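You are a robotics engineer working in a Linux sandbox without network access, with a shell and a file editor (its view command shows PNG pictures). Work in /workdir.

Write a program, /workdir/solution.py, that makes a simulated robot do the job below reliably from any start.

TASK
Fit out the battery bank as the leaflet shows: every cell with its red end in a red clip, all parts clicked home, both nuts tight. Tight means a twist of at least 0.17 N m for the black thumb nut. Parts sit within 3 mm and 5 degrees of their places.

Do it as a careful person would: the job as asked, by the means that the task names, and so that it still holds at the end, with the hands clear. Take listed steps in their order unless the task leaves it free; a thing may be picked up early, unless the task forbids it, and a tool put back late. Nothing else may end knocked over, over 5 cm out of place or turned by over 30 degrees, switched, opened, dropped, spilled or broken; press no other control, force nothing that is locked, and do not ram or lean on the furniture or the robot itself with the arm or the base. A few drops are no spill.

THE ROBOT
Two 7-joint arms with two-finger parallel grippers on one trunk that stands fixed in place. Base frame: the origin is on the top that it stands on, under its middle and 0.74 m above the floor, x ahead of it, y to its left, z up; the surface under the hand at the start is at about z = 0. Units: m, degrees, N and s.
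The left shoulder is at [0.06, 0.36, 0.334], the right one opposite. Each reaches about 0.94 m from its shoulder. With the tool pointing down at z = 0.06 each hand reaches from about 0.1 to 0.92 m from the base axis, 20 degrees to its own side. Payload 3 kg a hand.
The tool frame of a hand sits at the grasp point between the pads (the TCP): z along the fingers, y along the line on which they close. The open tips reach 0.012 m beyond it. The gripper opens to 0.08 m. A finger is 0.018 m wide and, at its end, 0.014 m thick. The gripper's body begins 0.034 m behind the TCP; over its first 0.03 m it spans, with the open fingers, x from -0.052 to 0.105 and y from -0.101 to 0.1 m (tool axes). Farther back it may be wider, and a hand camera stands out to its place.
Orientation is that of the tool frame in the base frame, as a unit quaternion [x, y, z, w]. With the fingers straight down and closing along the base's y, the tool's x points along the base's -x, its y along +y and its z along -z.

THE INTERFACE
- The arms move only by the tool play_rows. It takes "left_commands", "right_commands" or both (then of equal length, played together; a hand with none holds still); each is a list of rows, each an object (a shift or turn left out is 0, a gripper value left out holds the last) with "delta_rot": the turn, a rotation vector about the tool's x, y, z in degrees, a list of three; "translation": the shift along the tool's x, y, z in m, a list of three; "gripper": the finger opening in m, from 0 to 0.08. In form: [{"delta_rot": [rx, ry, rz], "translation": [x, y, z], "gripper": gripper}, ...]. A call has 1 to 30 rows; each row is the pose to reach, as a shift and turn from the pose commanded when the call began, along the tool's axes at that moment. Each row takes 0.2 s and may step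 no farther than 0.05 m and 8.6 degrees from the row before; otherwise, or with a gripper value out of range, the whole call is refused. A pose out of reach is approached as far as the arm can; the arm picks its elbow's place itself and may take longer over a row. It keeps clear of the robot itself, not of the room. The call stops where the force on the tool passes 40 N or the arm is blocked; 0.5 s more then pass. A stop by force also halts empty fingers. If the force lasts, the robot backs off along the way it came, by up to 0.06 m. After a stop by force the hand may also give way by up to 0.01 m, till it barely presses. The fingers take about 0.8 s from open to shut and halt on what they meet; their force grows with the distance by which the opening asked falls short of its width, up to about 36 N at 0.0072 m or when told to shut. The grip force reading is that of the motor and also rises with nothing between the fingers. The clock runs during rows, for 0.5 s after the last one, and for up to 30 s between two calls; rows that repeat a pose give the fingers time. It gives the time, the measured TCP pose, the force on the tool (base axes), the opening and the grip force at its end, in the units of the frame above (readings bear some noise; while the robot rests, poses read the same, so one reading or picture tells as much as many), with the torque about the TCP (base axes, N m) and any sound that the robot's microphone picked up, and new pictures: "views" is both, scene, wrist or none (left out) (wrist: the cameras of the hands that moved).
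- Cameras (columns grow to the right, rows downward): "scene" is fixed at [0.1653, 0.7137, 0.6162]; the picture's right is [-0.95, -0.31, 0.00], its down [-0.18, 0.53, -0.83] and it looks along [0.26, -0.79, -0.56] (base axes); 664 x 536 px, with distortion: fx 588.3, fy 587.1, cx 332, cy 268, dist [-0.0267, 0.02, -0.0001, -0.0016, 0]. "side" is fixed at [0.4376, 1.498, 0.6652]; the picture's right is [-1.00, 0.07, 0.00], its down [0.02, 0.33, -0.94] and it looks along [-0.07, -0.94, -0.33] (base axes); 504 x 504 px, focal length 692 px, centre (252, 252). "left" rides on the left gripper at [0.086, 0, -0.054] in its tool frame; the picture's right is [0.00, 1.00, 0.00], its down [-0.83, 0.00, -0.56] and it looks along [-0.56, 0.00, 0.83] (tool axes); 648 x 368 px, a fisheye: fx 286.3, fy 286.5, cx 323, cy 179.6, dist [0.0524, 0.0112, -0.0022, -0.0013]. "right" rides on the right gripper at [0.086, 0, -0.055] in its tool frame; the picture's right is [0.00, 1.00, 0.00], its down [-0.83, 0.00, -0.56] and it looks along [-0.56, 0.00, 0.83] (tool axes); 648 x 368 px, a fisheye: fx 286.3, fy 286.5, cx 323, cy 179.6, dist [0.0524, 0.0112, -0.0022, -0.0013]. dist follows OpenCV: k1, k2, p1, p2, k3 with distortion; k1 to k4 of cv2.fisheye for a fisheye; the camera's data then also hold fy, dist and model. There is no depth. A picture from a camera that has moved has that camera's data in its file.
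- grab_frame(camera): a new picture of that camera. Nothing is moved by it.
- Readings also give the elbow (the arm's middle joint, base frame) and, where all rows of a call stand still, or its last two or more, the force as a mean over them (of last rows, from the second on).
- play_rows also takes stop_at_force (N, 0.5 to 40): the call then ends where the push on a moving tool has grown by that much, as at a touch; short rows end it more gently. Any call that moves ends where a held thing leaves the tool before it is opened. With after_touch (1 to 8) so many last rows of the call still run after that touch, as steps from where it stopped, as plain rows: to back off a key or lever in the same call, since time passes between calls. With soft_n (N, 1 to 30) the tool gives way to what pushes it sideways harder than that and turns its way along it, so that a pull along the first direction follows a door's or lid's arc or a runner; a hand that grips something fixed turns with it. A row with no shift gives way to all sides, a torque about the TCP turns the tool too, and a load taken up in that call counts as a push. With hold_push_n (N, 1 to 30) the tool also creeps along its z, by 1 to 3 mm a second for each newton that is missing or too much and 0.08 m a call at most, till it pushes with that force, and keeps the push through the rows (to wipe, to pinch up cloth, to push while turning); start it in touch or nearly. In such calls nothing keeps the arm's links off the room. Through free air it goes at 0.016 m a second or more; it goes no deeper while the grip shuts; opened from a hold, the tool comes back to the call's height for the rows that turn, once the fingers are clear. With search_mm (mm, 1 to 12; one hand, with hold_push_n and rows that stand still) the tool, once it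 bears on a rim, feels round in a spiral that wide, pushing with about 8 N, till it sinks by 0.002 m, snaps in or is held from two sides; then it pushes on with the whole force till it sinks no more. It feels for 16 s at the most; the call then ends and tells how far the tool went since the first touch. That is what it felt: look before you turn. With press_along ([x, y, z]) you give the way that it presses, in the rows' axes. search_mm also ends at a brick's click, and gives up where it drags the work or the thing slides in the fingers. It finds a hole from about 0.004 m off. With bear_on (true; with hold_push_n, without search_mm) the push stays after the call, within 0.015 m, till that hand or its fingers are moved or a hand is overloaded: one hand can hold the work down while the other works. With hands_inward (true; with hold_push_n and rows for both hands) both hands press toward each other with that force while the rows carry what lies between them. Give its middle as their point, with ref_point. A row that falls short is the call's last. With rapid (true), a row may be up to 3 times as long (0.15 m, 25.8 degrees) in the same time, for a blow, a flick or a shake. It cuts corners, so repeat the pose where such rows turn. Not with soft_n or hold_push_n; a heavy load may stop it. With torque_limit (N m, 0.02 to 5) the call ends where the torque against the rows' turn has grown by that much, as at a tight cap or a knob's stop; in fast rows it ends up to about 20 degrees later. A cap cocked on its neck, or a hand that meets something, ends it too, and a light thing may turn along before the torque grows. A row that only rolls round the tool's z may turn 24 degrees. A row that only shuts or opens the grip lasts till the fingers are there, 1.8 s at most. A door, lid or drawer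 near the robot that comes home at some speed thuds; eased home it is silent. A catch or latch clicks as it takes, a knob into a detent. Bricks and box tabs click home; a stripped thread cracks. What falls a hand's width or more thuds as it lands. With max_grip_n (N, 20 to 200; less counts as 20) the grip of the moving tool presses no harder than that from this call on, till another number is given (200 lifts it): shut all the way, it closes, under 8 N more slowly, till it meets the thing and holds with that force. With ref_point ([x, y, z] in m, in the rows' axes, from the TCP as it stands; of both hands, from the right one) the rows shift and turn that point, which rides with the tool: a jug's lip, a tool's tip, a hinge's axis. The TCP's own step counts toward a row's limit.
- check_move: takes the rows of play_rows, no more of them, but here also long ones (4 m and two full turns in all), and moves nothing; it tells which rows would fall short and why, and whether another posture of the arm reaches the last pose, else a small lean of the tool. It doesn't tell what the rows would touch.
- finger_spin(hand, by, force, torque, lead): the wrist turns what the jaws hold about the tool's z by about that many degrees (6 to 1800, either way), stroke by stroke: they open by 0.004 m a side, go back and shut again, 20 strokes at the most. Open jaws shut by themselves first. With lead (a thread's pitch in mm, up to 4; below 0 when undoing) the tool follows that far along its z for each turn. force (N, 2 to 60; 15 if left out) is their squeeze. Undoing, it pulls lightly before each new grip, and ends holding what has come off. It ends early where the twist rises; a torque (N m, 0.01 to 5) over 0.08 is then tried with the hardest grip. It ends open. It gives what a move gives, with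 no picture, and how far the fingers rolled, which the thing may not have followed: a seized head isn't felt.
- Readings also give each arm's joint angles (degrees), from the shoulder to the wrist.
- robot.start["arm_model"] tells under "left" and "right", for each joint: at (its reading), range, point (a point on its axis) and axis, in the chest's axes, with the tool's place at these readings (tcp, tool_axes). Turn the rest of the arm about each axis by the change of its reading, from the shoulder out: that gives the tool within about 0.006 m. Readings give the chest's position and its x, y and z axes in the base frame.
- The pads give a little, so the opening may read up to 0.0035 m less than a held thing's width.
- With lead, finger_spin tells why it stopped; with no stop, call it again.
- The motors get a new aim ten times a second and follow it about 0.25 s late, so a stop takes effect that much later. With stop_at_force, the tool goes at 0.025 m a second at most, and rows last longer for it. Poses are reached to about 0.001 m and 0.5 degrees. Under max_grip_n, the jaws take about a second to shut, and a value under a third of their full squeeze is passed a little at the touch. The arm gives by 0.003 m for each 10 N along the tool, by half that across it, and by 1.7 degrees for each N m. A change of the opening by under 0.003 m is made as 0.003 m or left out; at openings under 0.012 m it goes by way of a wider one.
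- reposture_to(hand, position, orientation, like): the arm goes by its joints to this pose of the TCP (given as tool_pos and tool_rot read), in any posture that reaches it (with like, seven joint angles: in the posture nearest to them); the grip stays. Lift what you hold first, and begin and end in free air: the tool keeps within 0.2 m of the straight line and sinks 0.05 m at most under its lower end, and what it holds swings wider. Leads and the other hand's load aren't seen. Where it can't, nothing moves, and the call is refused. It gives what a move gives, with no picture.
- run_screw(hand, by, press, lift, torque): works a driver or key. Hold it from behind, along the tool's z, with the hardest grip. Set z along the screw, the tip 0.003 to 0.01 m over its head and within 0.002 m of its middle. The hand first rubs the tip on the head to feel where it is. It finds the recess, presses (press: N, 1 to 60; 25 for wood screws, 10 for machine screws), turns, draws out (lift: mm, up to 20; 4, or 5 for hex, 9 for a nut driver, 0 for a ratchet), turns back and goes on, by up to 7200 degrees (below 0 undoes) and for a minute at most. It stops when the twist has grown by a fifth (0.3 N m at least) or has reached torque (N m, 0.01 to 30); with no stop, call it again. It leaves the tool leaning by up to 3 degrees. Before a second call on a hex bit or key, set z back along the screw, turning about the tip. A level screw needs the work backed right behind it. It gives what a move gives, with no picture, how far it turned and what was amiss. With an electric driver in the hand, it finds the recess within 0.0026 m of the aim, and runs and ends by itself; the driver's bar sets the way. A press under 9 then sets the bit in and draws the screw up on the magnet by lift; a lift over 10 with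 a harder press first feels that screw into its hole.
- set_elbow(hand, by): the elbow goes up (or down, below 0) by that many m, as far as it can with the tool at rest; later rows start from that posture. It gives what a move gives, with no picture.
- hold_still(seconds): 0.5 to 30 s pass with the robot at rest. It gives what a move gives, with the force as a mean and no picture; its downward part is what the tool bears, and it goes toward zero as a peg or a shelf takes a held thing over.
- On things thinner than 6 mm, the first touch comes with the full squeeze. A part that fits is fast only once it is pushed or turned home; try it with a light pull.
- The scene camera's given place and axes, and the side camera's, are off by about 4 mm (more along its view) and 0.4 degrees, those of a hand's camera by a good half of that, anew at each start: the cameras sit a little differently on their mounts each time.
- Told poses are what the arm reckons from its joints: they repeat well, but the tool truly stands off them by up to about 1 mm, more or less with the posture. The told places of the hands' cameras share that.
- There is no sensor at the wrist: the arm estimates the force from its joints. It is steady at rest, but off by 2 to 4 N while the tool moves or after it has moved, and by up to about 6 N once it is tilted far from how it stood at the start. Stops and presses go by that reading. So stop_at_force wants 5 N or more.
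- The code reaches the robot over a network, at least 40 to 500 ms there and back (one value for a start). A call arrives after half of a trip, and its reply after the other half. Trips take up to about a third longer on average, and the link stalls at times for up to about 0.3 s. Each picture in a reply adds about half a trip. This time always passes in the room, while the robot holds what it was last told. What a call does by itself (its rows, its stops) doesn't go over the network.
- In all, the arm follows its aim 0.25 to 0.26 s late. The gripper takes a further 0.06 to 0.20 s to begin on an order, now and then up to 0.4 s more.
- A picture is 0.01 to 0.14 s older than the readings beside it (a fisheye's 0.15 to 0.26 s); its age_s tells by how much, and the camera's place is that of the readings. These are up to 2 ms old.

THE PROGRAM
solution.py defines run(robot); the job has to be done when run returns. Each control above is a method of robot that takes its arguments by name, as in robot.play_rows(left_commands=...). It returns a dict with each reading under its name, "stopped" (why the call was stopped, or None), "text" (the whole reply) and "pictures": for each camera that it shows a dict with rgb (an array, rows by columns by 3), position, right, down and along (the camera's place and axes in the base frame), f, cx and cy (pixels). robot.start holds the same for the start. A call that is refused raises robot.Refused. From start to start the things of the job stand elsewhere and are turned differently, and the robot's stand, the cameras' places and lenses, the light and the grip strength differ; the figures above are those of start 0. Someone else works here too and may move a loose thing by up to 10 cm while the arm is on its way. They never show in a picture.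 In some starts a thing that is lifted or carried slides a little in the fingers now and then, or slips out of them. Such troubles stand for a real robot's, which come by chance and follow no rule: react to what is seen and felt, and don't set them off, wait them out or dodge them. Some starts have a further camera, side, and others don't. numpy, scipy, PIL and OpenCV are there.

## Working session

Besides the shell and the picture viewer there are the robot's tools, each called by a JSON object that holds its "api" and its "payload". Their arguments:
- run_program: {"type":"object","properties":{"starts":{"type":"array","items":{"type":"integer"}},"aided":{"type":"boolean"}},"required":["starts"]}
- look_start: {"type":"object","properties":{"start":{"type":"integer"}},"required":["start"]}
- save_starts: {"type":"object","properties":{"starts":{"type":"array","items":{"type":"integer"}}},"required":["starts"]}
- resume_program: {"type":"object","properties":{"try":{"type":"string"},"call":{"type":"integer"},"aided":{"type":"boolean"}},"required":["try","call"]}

Start 0 reads:
time: 0.0
left_tool_pos: [0.5984, 0.1579, 0.2869]
left_tool_rot: [0.0, 1.0, 0.0, 0.0]
left_ft_force: [0.0, 0.0, 0.0]
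left_wrist_torque: [0.0, 0.0, 0.0]
left_width: 0.0801
left_gripper_force: 0.1
left_joint angles: [16.1, 7.2, 4.6, 116.4, -0.7, 56.5, 21.0]
left_elbow: [0.1749, 0.3201, 0.6369]
right_tool_pos: [0.6081, -0.2802, 0.3238]
right_tool_rot: [0.0, 1.0, 0.0, -0.001]
right_ft_force: [0.0, 0.0, 0.0]
right_wrist_torque: [0.0, 0.0, 0.0]
right_width: 0.0801
right_gripper_force: 0.1
right_joint angles: [5.0, 1.5, 3.3, 117.9, -0.1, 60.7, 8.4]
right_elbow: [0.15, -0.3471, 0.648]
chest position: [-0.0001, -0.0001, 0.3338]
chest axes: [[1.0, 0.0004, 0.0], [-0.0004, 1.0, 0.0], [0.0, 0.0, 1.0]]
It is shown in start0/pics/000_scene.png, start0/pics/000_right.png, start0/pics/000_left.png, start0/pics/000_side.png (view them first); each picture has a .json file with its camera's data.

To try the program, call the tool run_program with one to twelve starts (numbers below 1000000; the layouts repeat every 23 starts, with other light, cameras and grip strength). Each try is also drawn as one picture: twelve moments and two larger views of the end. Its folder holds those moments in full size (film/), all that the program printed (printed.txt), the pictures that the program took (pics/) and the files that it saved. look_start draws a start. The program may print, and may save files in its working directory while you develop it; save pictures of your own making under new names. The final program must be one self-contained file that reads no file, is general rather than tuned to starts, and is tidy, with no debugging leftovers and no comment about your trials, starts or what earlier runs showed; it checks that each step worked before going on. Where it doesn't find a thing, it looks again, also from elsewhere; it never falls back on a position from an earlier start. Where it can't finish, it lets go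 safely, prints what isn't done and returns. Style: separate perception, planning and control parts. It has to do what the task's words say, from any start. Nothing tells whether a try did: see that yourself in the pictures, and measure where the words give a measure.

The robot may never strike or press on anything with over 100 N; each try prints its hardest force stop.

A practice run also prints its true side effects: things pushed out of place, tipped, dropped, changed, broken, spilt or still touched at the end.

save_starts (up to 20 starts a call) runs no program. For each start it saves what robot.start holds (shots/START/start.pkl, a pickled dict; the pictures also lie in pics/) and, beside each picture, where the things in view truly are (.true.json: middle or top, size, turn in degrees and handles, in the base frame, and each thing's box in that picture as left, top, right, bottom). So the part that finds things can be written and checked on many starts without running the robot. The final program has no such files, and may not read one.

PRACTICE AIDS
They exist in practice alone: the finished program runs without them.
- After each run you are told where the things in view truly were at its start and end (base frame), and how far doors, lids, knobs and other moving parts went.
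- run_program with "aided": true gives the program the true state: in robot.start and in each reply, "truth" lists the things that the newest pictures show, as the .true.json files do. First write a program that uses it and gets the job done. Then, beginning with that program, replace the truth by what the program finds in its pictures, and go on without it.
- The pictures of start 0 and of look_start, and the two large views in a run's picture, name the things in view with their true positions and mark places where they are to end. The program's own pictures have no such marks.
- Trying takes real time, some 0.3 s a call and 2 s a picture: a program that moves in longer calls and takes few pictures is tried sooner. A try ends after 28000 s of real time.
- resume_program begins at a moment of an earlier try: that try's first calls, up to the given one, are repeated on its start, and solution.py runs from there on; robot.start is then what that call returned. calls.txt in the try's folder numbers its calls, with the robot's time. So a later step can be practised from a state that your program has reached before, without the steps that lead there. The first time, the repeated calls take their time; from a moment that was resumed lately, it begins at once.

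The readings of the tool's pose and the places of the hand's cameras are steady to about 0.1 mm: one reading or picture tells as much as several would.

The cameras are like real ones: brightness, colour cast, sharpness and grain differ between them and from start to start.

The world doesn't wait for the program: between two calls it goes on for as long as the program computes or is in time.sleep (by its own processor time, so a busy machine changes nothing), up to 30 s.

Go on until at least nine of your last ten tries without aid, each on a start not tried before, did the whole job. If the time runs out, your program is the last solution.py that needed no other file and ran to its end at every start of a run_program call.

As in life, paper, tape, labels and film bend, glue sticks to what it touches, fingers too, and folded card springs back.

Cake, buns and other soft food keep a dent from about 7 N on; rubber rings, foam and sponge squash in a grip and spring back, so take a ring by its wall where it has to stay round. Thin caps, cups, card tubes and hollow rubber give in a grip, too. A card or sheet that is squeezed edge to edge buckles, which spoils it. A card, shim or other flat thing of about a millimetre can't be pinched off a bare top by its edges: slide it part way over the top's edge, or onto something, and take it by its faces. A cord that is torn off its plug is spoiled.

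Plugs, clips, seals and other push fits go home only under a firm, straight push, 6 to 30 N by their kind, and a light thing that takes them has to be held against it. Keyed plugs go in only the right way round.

```bash
cd /workdir; ls -laR . | head -50; cat start0/pics/*.json; nproc; free -g; python3 -V; pip list 2>/dev/null
```

```text
.:
total 16
drwxr-xr-x  4 agent agent 4096 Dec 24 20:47 .
drwxr-xr-x 22 root  root  4096 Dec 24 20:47 ..
drwxr-xr-x  2 agent agent 4096 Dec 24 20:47 pics
drwxr-xr-x  3 agent agent 4096 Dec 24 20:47 start0

./pics:
total 8
drwxr-xr-x 2 agent agent 4096 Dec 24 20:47 .
drwxr-xr-x 4 agent agent 4096 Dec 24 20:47 ..

./start0:
total 12
drwxr-xr-x 3 agent agent 4096 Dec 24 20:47 .
drwxr-xr-x 4 agent agent 4096 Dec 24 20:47 ..
drwxr-xr-x 2 agent agent 4096 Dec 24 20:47 pics

./start0/pics:
total 1700
drwxr-xr-x 2 agent agent   4096 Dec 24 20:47 .
drwxr-xr-x 3 agent agent   4096 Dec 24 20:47 ..
-rw-r--r-- 1 agent agent    267 Jan  1  1970 000_left.json
-rw-r--r-- 1 agent agent 390235 Jan  1  1970 000_left.png
-rw-r--r-- 1 agent agent    270 Jan  1  1970 000_right.json
-rw-r--r-- 1 agent agent 373295 Jan  1  1970 000_right.png
-rw-r--r-- 1 agent agent    277 Jan  1  1970 000_scene.json
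-rw-r--r-- 1 agent agent 562452 Jan  1  1970 000_scene.png
-rw-r--r-- 1 agent agent    194 Jan  1  1970 000_side.json
-rw-r--r-- 1 agent agent 378046 Jan  1  1970 000_side.png
{"position": [0.5128, 0.1574, 0.3418], "right": [0.0009, 1.0, 0.0007], "down": [0.828, -0.0011, 0.5608], "along": [0.5608, 0.0, -0.828], "f": 286.3, "cx": 323.0, "cy": 179.6, "fy": 286.5, "dist": [0.0524, 0.0112, -0.0022, -0.0013], "model": "fisheye", "age_s": 0.227}{"position": [0.5231, -0.2786, 0.3787], "right": [0.0004, 1.0, 0.0004], "down": [0.8291, -0.0007, 0.5591], "along": [0.5591, 0.0, -0.8291], "f": 286.3, "cx": 323.0, "cy": 179.6, "fy": 286.5, "dist": [0.0524, 0.0112, -0.0022, -0.0013], "model": "fisheye", "age_s": 0.205}{"position": [0.1653, 0.7137, 0.6162], "right": [-0.9496, -0.3134, 0.0], "down": [-0.1757, 0.5326, -0.8279], "along": [0.2594, -0.7862, -0.5609], "f": 588.3, "cx": 332.0, "cy": 268.0, "fy": 587.1, "dist": [-0.0267, 0.02, -0.0001, -0.0016, 0], "model": "radial", "age_s": 0.068}{"position": [0.4376, 1.498, 0.6652], "right": [-0.9976, 0.069, 0.0], "down": [0.0226, 0.3263, -0.945], "along": [-0.0652, -0.9428, -0.3271], "f": 692.4, "cx": 252.0, "cy": 252.0, "age_s": 0.08}2
               total        used        free      shared  buff/cache   available
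Mem:               3           0           3           0           0           3
Swap:              0           0           0
Python 3.13.15
```

View /workdir/start0/pics/000_scene.png

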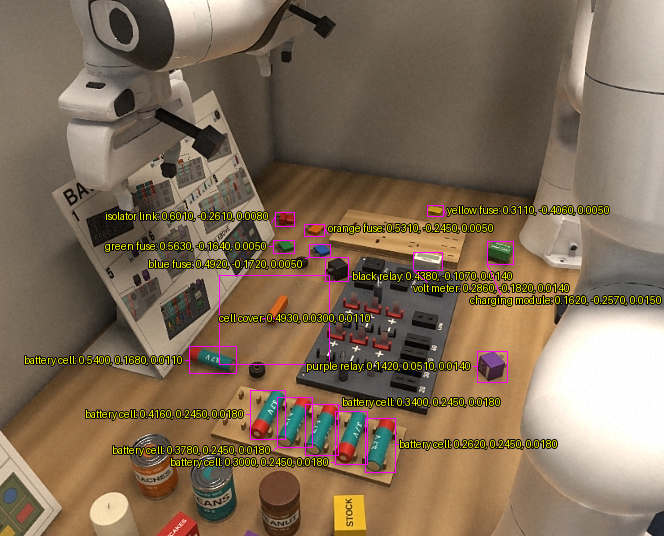

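View /workdir/start0/pics/000_left.png

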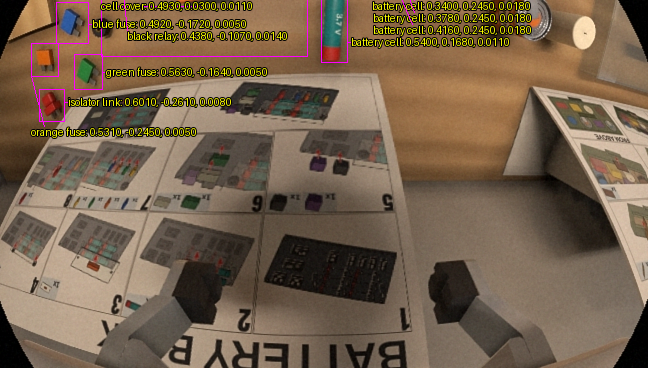

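View /workdir/start0/pics/000_right.png

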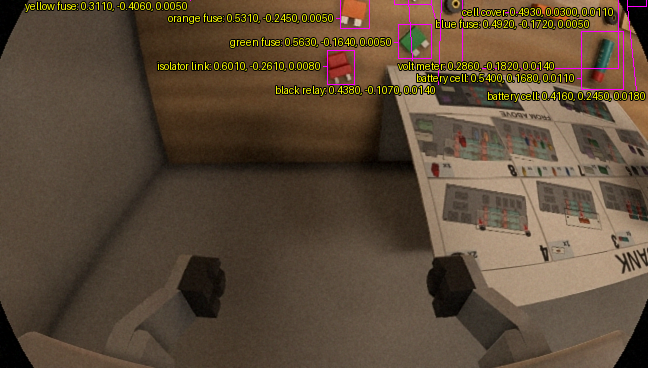

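View /workdir/start0/pics/000_side.png

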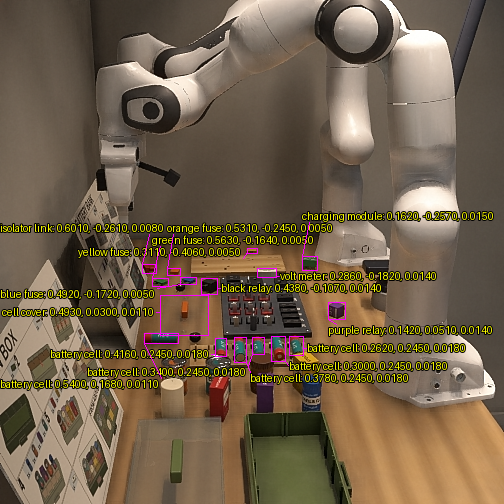

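{"api": "save_starts", "payload": {"starts": [0,1,2,3,4,5,6,7,8,9,10,11,12,13,14,15,16,17,18,19]}}

```text
shots/0: start.pkl, pics/000_scene.true.json, pics/000_right.true.json, pics/000_left.true.json, pics/000_side.true.json
shots/1: start.pkl, pics/000_scene.true.json, pics/000_right.true.json, pics/000_left.true.json, pics/000_side.true.json
shots/2: start.pkl, pics/000_scene.true.json, pics/000_right.true.json, pics/000_left.true.json, pics/000_side.true.json
shots/3: start.pkl, pics/000_scene.true.json, pics/000_right.true.json, pics/000_left.true.json, pics/000_side.true.json
shots/4: start.pkl, pics/000_scene.true.json, pics/000_right.true.json, pics/000_left.true.json, pics/000_side.true.json
shots/5: start.pkl, pics/000_scene.true.json, pics/000_right.true.json, pics/000_left.true.json, pics/000_side.true.json
shots/6: start.pkl, pics/000_scene.true.json, pics/000_right.true.json, pics/000_left.true.json, pics/000_side.true.json
shots/7: start.pkl, pics/000_scene.true.json, pics/000_right.true.json, pics/000_left.true.json, pics/000_side.true.json
shots/8: start.pkl, pics/000_scene.true.json, pics/000_right.true.json, pics/000_left.true.json, pics/000_side.true.json
shots/9: start.pkl, pics/000_scene.true.json, pics/000_right.true.json, pics/000_left.true.json, pics/000_side.true.json
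shots/10: start.pkl, pics/000_scene.true.json, pics/000_right.true.json, pics/000_left.true.json, pics/000_side.true.json
shots/11: start.pkl, pics/000_scene.true.json, pics/000_right.true.json, pics/000_left.true.json, pics/000_side.true.json
shots/12: start.pkl, pics/000_scene.true.json, pics/000_right.true.json, pics/000_left.true.json, pics/000_side.true.json
shots/13: start.pkl, pics/000_scene.true.json, pics/000_right.true.json, pics/000_left.true.json, pics/000_side.true.json
shots/14: start.pkl, pics/000_scene.true.json, pics/000_right.true.json, pics/000_left.true.json, pics/000_side.true.json
shots/15: start.pkl, pics/000_scene.true.json, pics/000_right.true.json, pics/000_left.true.json, pics/000_side.true.json
shots/16: start.pkl, pics/000_scene.true.json, pics/000_right.true.json, pics/000_left.true.json, pics/000_side.true.json
shots/17: start.pkl, pics/000_scene.true.json, pics/000_right.true.json, pics/000_left.true.json, pics/000_side.true.json
shots/18: start.pkl, pics/000_scene.true.json, pics/000_right.true.json, pics/000_left.true.json, pics/000_side.true.json
shots/19: start.pkl, pics/000_scene.true.json, pics/000_right.true.json, pics/000_left.true.json, pics/000_side.true.json
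```

```bash
cd /workdir; ls -R shots | head -40; python3 -c "
import numpy, scipy, cv2, PIL; print(numpy.__version__, scipy.__version__, cv2.__version__, PIL.__version__)"; python3 -c "import torch" ; python3 -c "import sklearn"; python3 -c "import matplotlib"; which gcc g++ cc
```

```text
shots:
0
1
10
11
12
13
14
15
16
17
18
19
2
3
4
5
6
7
8
9

shots/0:
pics
start.pkl

shots/0/pics:
000_left.json
000_left.png
000_left.true.json
000_right.json
000_right.png
000_right.true.json
000_scene.json
000_scene.png
000_scene.true.json
000_side.json
000_side.png
000_side.true.json

2.3.5 1.16.1 4.12.0 12.3.0Traceback (most recent call last):
  File "<string>", line 1, in <module>
    import torch
ModuleNotFoundError: No module named 'torch'
Traceback (most recent call last):
  File "<string>", line 1, in <module>
    import sklearn
ModuleNotFoundError: No module named 'sklearn'
Traceback (most recent call last):
  File "<string>", line 1, in <module>
    import matplotlib
ModuleNotFoundError: No module named 'matplotlib'
which: no gcc in (/usr/local/sbin:/usr/local/bin:/usr/sbin:/usr/bin:/sbin:/bin)
which: no g++ in (/usr/local/sbin:/usr/local/bin:/usr/sbin:/usr/bin:/sbin:/bin)
which: no cc in (/usr/local/sbin:/usr/local/bin:/usr/sbin:/usr/bin:/sbin:/bin)
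```

```bash
cd /workdir; cat shots/0/pics/000_scene.true.json; echo; python3 -c "
import pickle
s=pickle.load(open('shots/0/start.pkl','rb'))
for k,v in s.items():
    if k=='pictures':
        for c,p in v.items(): print(c,{a:(b.shape if hasattr(b,'shape') else b) for a,b in p.items()})
    else: print(k,repr(v))
"
```

```text
{"time_s": 0.0, "things": [{"name": "cell cover", "centre": [0.493, 0.03, 0.011], "size": [0.212, 0.104, 0.022], "yaw": -90.0, "tilt": 0, "foot_top_z": [0.0, 0.022], "box": [219, 275, 329, 364]}, {"name": "yellow fuse", "centre": [0.311, -0.406, 0.005], "size": [0.009, 0.029, 0.032], "yaw": -95.0, "tilt": 90, "foot_top_z": [0.0, 0.009], "box": [427, 205, 443, 216]}, {"name": "green fuse", "centre": [0.563, -0.164, 0.005], "size": [0.009, 0.029, 0.032], "yaw": 48.0, "tilt": 90, "foot_top_z": [0.0, 0.009], "box": [273, 240, 294, 253]}, {"name": "orange fuse", "centre": [0.531, -0.245, 0.005], "size": [0.009, 0.029, 0.032], "yaw": -10.0, "tilt": 90, "foot_top_z": [0.0, 0.009], "box": [304, 224, 324, 236]}, {"name": "blue fuse", "centre": [0.492, -0.172, 0.005], "size": [0.009, 0.029, 0.032], "yaw": 50.0, "tilt": 90, "foot_top_z": [0.0, 0.009], "box": [309, 244, 330, 257]}, {"name": "black relay", "centre": [0.438, -0.107, 0.014], "size": [0.028, 0.028, 0.036], "yaw": 52.0, "tilt": 90, "foot_top_z": [0.0, 0.028], "box": [325, 257, 348, 281]}, {"name": "purple relay", "centre": [0.142, 0.051, 0.014], "size": [0.028, 0.028, 0.036], "yaw": -137.0, "tilt": 90, "foot_top_z": [0.0, 0.028], "box": [477, 351, 507, 382]}, {"name": "volt meter", "centre": [0.286, -0.182, 0.014], "size": [0.048, 0.026, 0.028], "yaw": 178.0, "tilt": 0, "foot_top_z": [0.0, 0.028], "box": [413, 252, 442, 270]}, {"name": "charging module", "centre": [0.162, -0.257, 0.015], "size":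 [0.04, 0.026, 0.03], "yaw": -14.0, "tilt": 0, "foot_top_z": [0.0, 0.03], "box": [487, 241, 513, 264]}, {"name": "isolator link", "centre": [0.601, -0.261, 0.008], "size": [0.016, 0.03, 0.04], "yaw": -162.0, "tilt": 96, "foot_top_z": [-0.002, 0.018], "box": [275, 212, 294, 226]}, {"name": "battery cell", "centre": [0.262, 0.245, 0.018], "size": [0.069, 0.021, 0.021], "yaw": -90.0, "tilt": 4, "foot_top_z": [0.007, 0.03], "box": [365, 418, 395, 472]}, {"name": "battery cell", "centre": [0.3, 0.245, 0.018], "size": [0.069, 0.021, 0.021], "yaw": 90.0, "tilt": 4, "foot_top_z": [0.007, 0.03], "box": [335, 411, 367, 464]}, {"name": "battery cell", "centre": [0.34, 0.245, 0.018], "size": [0.069, 0.021, 0.021], "yaw": -90.0, "tilt": 4, "foot_top_z": [0.007, 0.03], "box": [305, 404, 338, 455]}, {"name": "battery cell", "centre": [0.378, 0.245, 0.018], "size": [0.069, 0.021, 0.021], "yaw": -90.0, "tilt": 4, "foot_top_z": [0.007, 0.03], "box": [277, 397, 312, 447]}, {"name": "battery cell", "centre": [0.416, 0.245, 0.018], "size": [0.069, 0.021, 0.021], "yaw": 90.0, "tilt": 4, "foot_top_z": [0.007, 0.03], "box": [250, 390, 285, 439]}, {"name": "battery cell", "centre": [0.54, 0.168, 0.011], "size": [0.069, 0.021, 0.021], "yaw": -4.0, "tilt": 0, "foot_top_z": [0.0, 0.021], "box": [189, 346, 236, 373]}]}
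stopped None
text 'time: 0.0\nleft_tool_pos: [0.5984, 0.1579, 0.2869]\nleft_tool_rot: [0.0, 1.0, 0.0, 0.0]\nleft_ft_force: [0.0, 0.0, 0.0]\nleft_wrist_torque: [0.0, 0.0, 0.0]\nleft_width: 0.0801\nleft_gripper_force: 0.1\nleft_joint angles: [16.1, 7.2, 4.6, 116.4, -0.7, 56.5, 21.0]\nleft_elbow: [0.1749, 0.3201, 0.6369]\nright_tool_pos: [0.6081, -0.2802, 0.3238]\nright_tool_rot: [0.0, 1.0, 0.0, -0.001]\nright_ft_force: [0.0, 0.0, 0.0]\nright_wrist_torque: [0.0, 0.0, 0.0]\nright_width: 0.0801\nright_gripper_force: 0.1\nright_joint angles: [5.0, 1.5, 3.3, 117.9, -0.1, 60.7, 8.4]\nright_elbow: [0.15, -0.3471, 0.648]\nchest position: [-0.0001, -0.0001, 0.3338]\nchest axes: [[1.0, 0.0004, 0.0], [-0.0004, 1.0, 0.0], [0.0, 0.0, 1.0]]'
time 0.0
left_tool_pos [0.5984, 0.1579, 0.2869]
left_tool_rot [0.0, 1.0, 0.0, 0.0]
left_ft_force [0.0, 0.0, 0.0]
left_wrist_torque [0.0, 0.0, 0.0]
left_width 0.0801
left_gripper_force 0.1
left_joint angles [16.1, 7.2, 4.6, 116.4, -0.7, 56.5, 21.0]
left_elbow [0.1749, 0.3201, 0.6369]
right_tool_pos [0.6081, -0.2802, 0.3238]
right_tool_rot [0.0, 1.0, 0.0, -0.001]
right_ft_force [0.0, 0.0, 0.0]
right_wrist_torque [0.0, 0.0, 0.0]
right_width 0.0801
right_gripper_force 0.1
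right_joint angles [5.0, 1.5, 3.3, 117.9, -0.1, 60.7, 8.4]
right_elbow [0.15, -0.3471, 0.648]
chest position [-0.0001, -0.0001, 0.3338]
chest axes [[1.0, 0.0004, 0.0], [-0.0004, 1.0, 0.0], [0.0, 0.0, 1.0]]
scene {'position': (3,), 'right': (3,), 'down': (3,), 'along': (3,), 'f': 588.3, 'cx': 332.0, 'cy': 268.0, 'fy': 587.1, 'dist': (5,), 'model': 'radial', 'age_s': 0.068, 'rgb': (536, 664, 3)}
right {'position': (3,), 'right': (3,), 'down': (3,), 'along': (3,), 'f': 286.3, 'cx': 323.0, 'cy': 179.6, 'fy': 286.5, 'dist': (4,), 'model': 'fisheye', 'age_s': 0.205, 'rgb': (368, 648, 3)}
left {'position': (3,), 'right': (3,), 'down': (3,), 'along': (3,), 'f': 286.3, 'cx': 323.0, 'cy': 179.6, 'fy': 286.5, 'dist': (4,), 'model': 'fisheye', 'age_s': 0.227, 'rgb': (368, 648, 3)}
side {'position': (3,), 'right': (3,), 'down': (3,), 'along': (3,), 'f': 692.4, 'cx': 252.0, 'cy': 252.0, 'age_s': 0.08, 'rgb': (504, 504, 3)}
arm_model {'left': {'at': [16.11, 7.21, 4.61, 116.35, -0.7, 56.46, 21.04], 'range': [[-164.0, 164.0], [-99.0, 99.0], [-164.0, 164.0], [6.0, 174.0], [-164.0, 164.0], [-33.0, 179.0], [-209.0, 119.0]], 'point': [[0.06, 0.36, 0.0], [0.06, 0.36, 0.0], [0.0981, 0.349, 0.3135], [0.1746, 0.32, 0.3032], [0.5162, 0.1895, 0.1598], [0.5162, 0.1895, 0.1598], [0.5983, 0.1578, 0.0528]], 'axis': [[0.0, 0.0, -1.0], [0.2775, 0.9607, 0.0], [-0.1206, 0.0348, -0.9921], [0.3532, 0.9355, -0.0101], [-0.7778, 0.2996, 0.5525], [0.3596, 0.9331, 0.0001], [-0.0001, -0.0001, 1.0]], 'slides': [False, False, False, False, False, False, False], 'tcp': [0.5983, 0.1578, -0.0472], 'tool_axes': [[-1.0, 0.0005, -0.0001], [0.0005, 1.0, 0.0001], [0.0001, 0.0001, -1.0]]}, 'right': {'at': [5.03, 1.54, 3.26, 117.89, -0.1, 60.67, 8.36], 'range': [[-164.0, 164.0], [-99.0, 99.0], [-164.0, 164.0], [6.0, 174.0],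 [-164.0, 164.0], [-33.0, 179.0], [-209.0, 119.0]], 'point': [[0.06, -0.36, 0.0], [0.06, -0.36, 0.0], [0.0684, -0.3593, 0.3159], [0.15, -0.3474, 0.3137], [0.5211, -0.2932, 0.1969], [0.5211, -0.2932, 0.1969], [0.608, -0.2804, 0.0898]], 'axis': [[0.0, 0.0, 1.0], [-0.0877, 0.9961, 0.0], [0.0267, 0.0024, 0.9996], [-0.1441, 0.9896, 0.0015], [0.8618, 0.1263, -0.4913], [-0.145, 0.9894, -0.0001], [-0.0016, -0.0003, -1.0]], 'slides': [False, False, False, False, False, False, False], 'tcp': [0.6078, -0.2805, -0.0102], 'tool_axes': [[-1.0, 0.0004, 0.0016], [0.0004, 1.0, -0.0003], [-0.0016, -0.0003, -1.0]]}}
```

{"api": "save_starts", "payload": {"starts": [20,21,22]}}

```text
shots/20: start.pkl, pics/000_scene.true.json, pics/000_right.true.json, pics/000_left.true.json, pics/000_side.true.json
shots/21: start.pkl, pics/000_scene.true.json, pics/000_right.true.json, pics/000_left.true.json, pics/000_side.true.json
shots/22: start.pkl, pics/000_scene.true.json, pics/000_right.true.json, pics/000_left.true.json, pics/000_side.true.json
```

```bash
cd /workdir; mkdir -p dev view; cat > dev/mont.py <<'E'
import cv2, numpy as np, sys
def mont(paths, out, cols=3, scale=1.0, labels=None, crop=None):
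    ims=[]
    for i,p in enumerate(paths):
        im=cv2.imread(p) if isinstance(p,str) else p
        if crop: im=im[crop[1]:crop[3],crop[0]:crop[2]]
        if scale!=1: im=cv2.resize(im,None,fx=scale,fy=scale,interpolation=cv2.INTER_CUBIC if scale>1 else cv2.INTER_AREA)
        im=im.copy()
        if labels: cv2.putText(im,str(labels[i]),(4,18),0,0.6,(0,255,255),2)
        ims.append(im)
    h=max(i.shape[0] for i in ims); w=max(i.shape[1] for i in ims)
    rows=(len(ims)+cols-1)//cols
    M=np.zeros((rows*h,cols*w,3),np.uint8)
    for i,im in enumerate(ims):
        M[(i//cols)*h:(i//cols)*h+im.shape[0],(i%cols)*w:(i%cols)*w+im.shape[1]]=im
    cv2.imwrite(out,M)
E
python3 -c "
import sys; sys.path.insert(0,'dev')
from mont import *
mont([f'shots/{i}/pics/000_scene.png' for i in range(0,6)],'view/m0.png',3,labels=list(range(6)))
mont([f'shots/{i}/pics/000_scene.png' for i in range(6,12)],'view/m1.png',3,labels=list(range(6,12)))
import pickle
for i in range(23):
    s=pickle.load(open(f'shots/{i}/start.pkl','rb'))
    p=s['pictures']
    print(i,s['left_tool_pos'],s['right_tool_pos'],s['chest position'],p['scene']['position'],p['scene']['f'],p['scene']['rgb'].shape,p['left']['f'],p['left']['rgb'].shape,p['left']['model'], (p['left']['position']-s['left_tool_pos']).round(3),p['left']['along'].round(2), s['arm_model']['left']['point'][0])
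"
```

```text
0 [0.5984, 0.1579, 0.2869] [0.6081, -0.2802, 0.3238] [-0.0001, -0.0001, 0.3338] [0.1653 0.7137 0.6162] 588.3 (536, 664, 3) 286.3 (368, 648, 3) fisheye [-0.086 -0.001  0.055] [ 0.56  0.   -0.83] [0.06, 0.36, 0.0]
1 [0.5567, 0.0563, 0.3521] [0.4369, -0.5345, 0.3607] [-0.0, 0.0, 0.3339] [0.1419 0.6243 0.6816] 643.7 (536, 664, 3) 286.3 (368, 648, 3) fisheye [-0.085  0.     0.055] [ 0.56 -0.   -0.83] [0.06, 0.36, 0.0]
2 [0.6063, -0.0615, 0.3307] [0.4117, -0.436, 0.2821] [-0.0, 0.0001, 0.334] [0.0954 0.0844 0.9606] 626.1 (536, 664, 3) 286.3 (368, 648, 3) fisheye [-0.085  0.     0.055] [ 0.56  0.   -0.83] [0.06, 0.36, 0.0]
3 [0.5742, -0.0892, 0.3052] [0.3662, -0.5431, 0.3725] [-0.0, -0.0002, 0.334] [0.4718 0.6424 0.8432] 697.0 (536, 664, 3) 286.3 (368, 648, 3) fisheye [-0.085 -0.     0.055] [ 0.56  0.   -0.83] [0.06, 0.36, 0.0]
4 [0.5122, -0.0547, 0.368] [0.3889, -0.4187, 0.3322] [-0.0001, 0.0, 0.3339] [0.0221 0.2109 0.8869] 492.3 (536, 664, 3) 286.3 (368, 648, 3) fisheye [-0.085  0.     0.055] [ 0.56  0.   -0.83] [0.06, 0.36, 0.0]
5 [0.5191, 0.2046, 0.265] [0.609, -0.3383, 0.3324] [0.0, -0.0001, 0.3342] [0.067  1.1035 0.5498] 697.0 (536, 664, 3) 286.3 (368, 648, 3) fisheye [-0.085 -0.001  0.055] [ 0.56  0.   -0.83] [0.06, 0.36, 0.0]
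6 [0.5838, 0.1205, 0.2968] [0.4364, -0.286, 0.3256] [-0.0, -0.0, 0.3341] [0.3214 0.6716 0.6628] 564.5 (536, 664, 3) 286.3 (368, 648, 3) fisheye [-0.086  0.     0.055] [ 0.56 -0.   -0.83] [0.06, 0.36, 0.0]
7 [0.5594, -0.0161, 0.3666] [0.3662, -0.4985, 0.3299] [-0.0001, -0.0, 0.3341] [0.1008 0.2225 0.8579] 458.6 (536, 664, 3) 286.3 (368, 648, 3) fisheye [-0.086  0.     0.055] [ 0.56 -0.   -0.83] [0.06, 0.36, 0.0]
8 [0.5575, -0.0512, 0.282] [0.07, -0.7797, 0.3249] [0.0, -0.0001, 0.334] [-0.0431  0.289   0.638 ] 617.5 (536, 664, 3) 286.3 (368, 648, 3) fisheye [-0.085  0.     0.055] [ 0.56 -0.   -0.83] [0.06, 0.36, 0.0]
9 [0.5568, -0.0567, 0.2891] [0.0692, -0.7797, 0.3688] [-0.0, 0.0001, 0.3341] [0.1286 0.2535 0.8214] 674.4 (536, 664, 3) 286.3 (368, 648, 3) fisheye [-0.086 -0.     0.055] [ 0.56 -0.   -0.83] [0.06, 0.36, 0.0]
10 [0.4852, -0.0053, 0.2777] [0.0696, -0.7795, 0.2701] [0.0, -0.0001, 0.334] [ 0.2795 -0.2987  1.1535] 672.9 (536, 664, 3) 286.3 (368, 648, 3) fisheye [-0.085  0.001  0.055] [ 0.56  0.   -0.83] [0.06, 0.36, 0.0]
11 [0.6076, 0.1151, 0.3722] [0.447, -0.3479, 0.2997] [0.0, -0.0, 0.3341] [0.2193 0.6348 0.725 ] 508.4 (536, 664, 3) 286.3 (368, 648, 3) fisheye [-0.086 -0.001  0.055] [ 0.56 -0.   -0.83] [0.06, 0.36, 0.0]
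12 [0.5618, -0.0966, 0.2643] [0.322, -0.4732, 0.2985] [-0.0001, 0.0001, 0.3338] [-0.2087  0.2692  0.7944] 545.8 (536, 664, 3) 286.3 (368, 648, 3) fisheye [-0.086  0.001  0.055] [ 0.56 -0.   -0.83] [0.06, 0.36, 0.0]
13 [0.5767, 0.0357, 0.3269] [0.4449, -0.4073, 0.3048] [0.0001, 0.0003, 0.3339] [0.4236 0.5019 0.8205] 675.4 (536, 664, 3) 286.3 (368, 648, 3) fisheye [-0.085 -0.     0.055] [ 0.56  0.   -0.83] [0.06, 0.36, 0.0]
14 [0.5591, -0.0681, 0.3552] [0.3964, -0.5001, 0.3525] [0.0, -0.0001, 0.3339] [-0.04    0.1385  0.9234] 614.1 (536, 664, 3) 286.3 (368, 648, 3) fisheye [-0.086 -0.     0.055] [ 0.56  0.   -0.83] [0.06, 0.36, 0.0]
15 [0.609, 0.1839, 0.3708] [0.5581, -0.2785, 0.3683] [-0.0001, 0.0001, 0.3337] [0.4121 0.9084 0.9857] 697.0 (536, 664, 3) 286.3 (368, 648, 3) fisheye [-0.086  0.     0.055] [ 0.56 -0.   -0.83] [0.06, 0.36, 0.0]
16 [0.5242, -0.0171, 0.3551] [0.4451, -0.4329, 0.3401] [0.0, -0.0001, 0.334] [0.4237 0.4673 0.8099] 643.8 (536, 664, 3) 286.3 (368, 648, 3) fisheye [-0.085 -0.001  0.055] [ 0.56  0.   -0.83] [0.06, 0.36, 0.0]
17 [0.5578, -0.0451, 0.3589] [0.0687, -0.7799, 0.3707] [-0.0001, -0.0002, 0.334] [ 0.4313 -0.2076  1.1472] 622.7 (536, 664, 3) 286.3 (368, 648, 3) fisheye [-0.086 -0.001  0.055] [ 0.56 -0.   -0.83] [0.06, 0.36, 0.0]
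18 [0.5925, 0.1913, 0.3226] [0.5962, -0.3015, 0.3567] [0.0001, 0.0001, 0.3339] [0.1955 1.038  0.8324] 697.0 (536, 664, 3) 286.3 (368, 648, 3) fisheye [-0.086 -0.001  0.055] [ 0.56 -0.   -0.83] [0.06, 0.36, 0.0]
19 [0.5734, 0.009, 0.2841] [0.3794, -0.375, 0.3279] [-0.0, -0.0, 0.334] [0.2082 0.5439 0.7303] 626.1 (536, 664, 3) 286.3 (368, 648, 3) fisheye [-0.085  0.     0.055] [ 0.56 -0.   -0.83] [0.06, 0.36, 0.0]
20 [0.6279, 0.1881, 0.361] [0.5491, -0.3339, 0.3003] [-0.0001, -0.0, 0.3341] [0.4789 0.4979 0.8848] 546.2 (536, 664, 3) 286.3 (368, 648, 3) fisheye [-0.086 -0.     0.055] [ 0.56  0.   -0.83] [0.06, 0.36, 0.0]
21 [0.55, -0.1056, 0.2759] [0.4504, -0.4983, 0.3196] [0.0, -0.0002, 0.334] [0.0129 0.0904 0.8819] 480.7 (536, 664, 3) 286.3 (368, 648, 3) fisheye [-0.086 -0.     0.055] [ 0.56  0.   -0.83] [0.06, 0.36, 0.0]
22 [0.5282, -0.0129, 0.3537] [0.3488, -0.4468, 0.3447] [-0.0001, -0.0001, 0.334] [0.3114 0.5874 0.6596] 581.1 (536, 664, 3) 286.3 (368, 648, 3) fisheye [-0.086 -0.     0.055] [ 0.56  0.   -0.83] [0.06, 0.36, 0.0]
```

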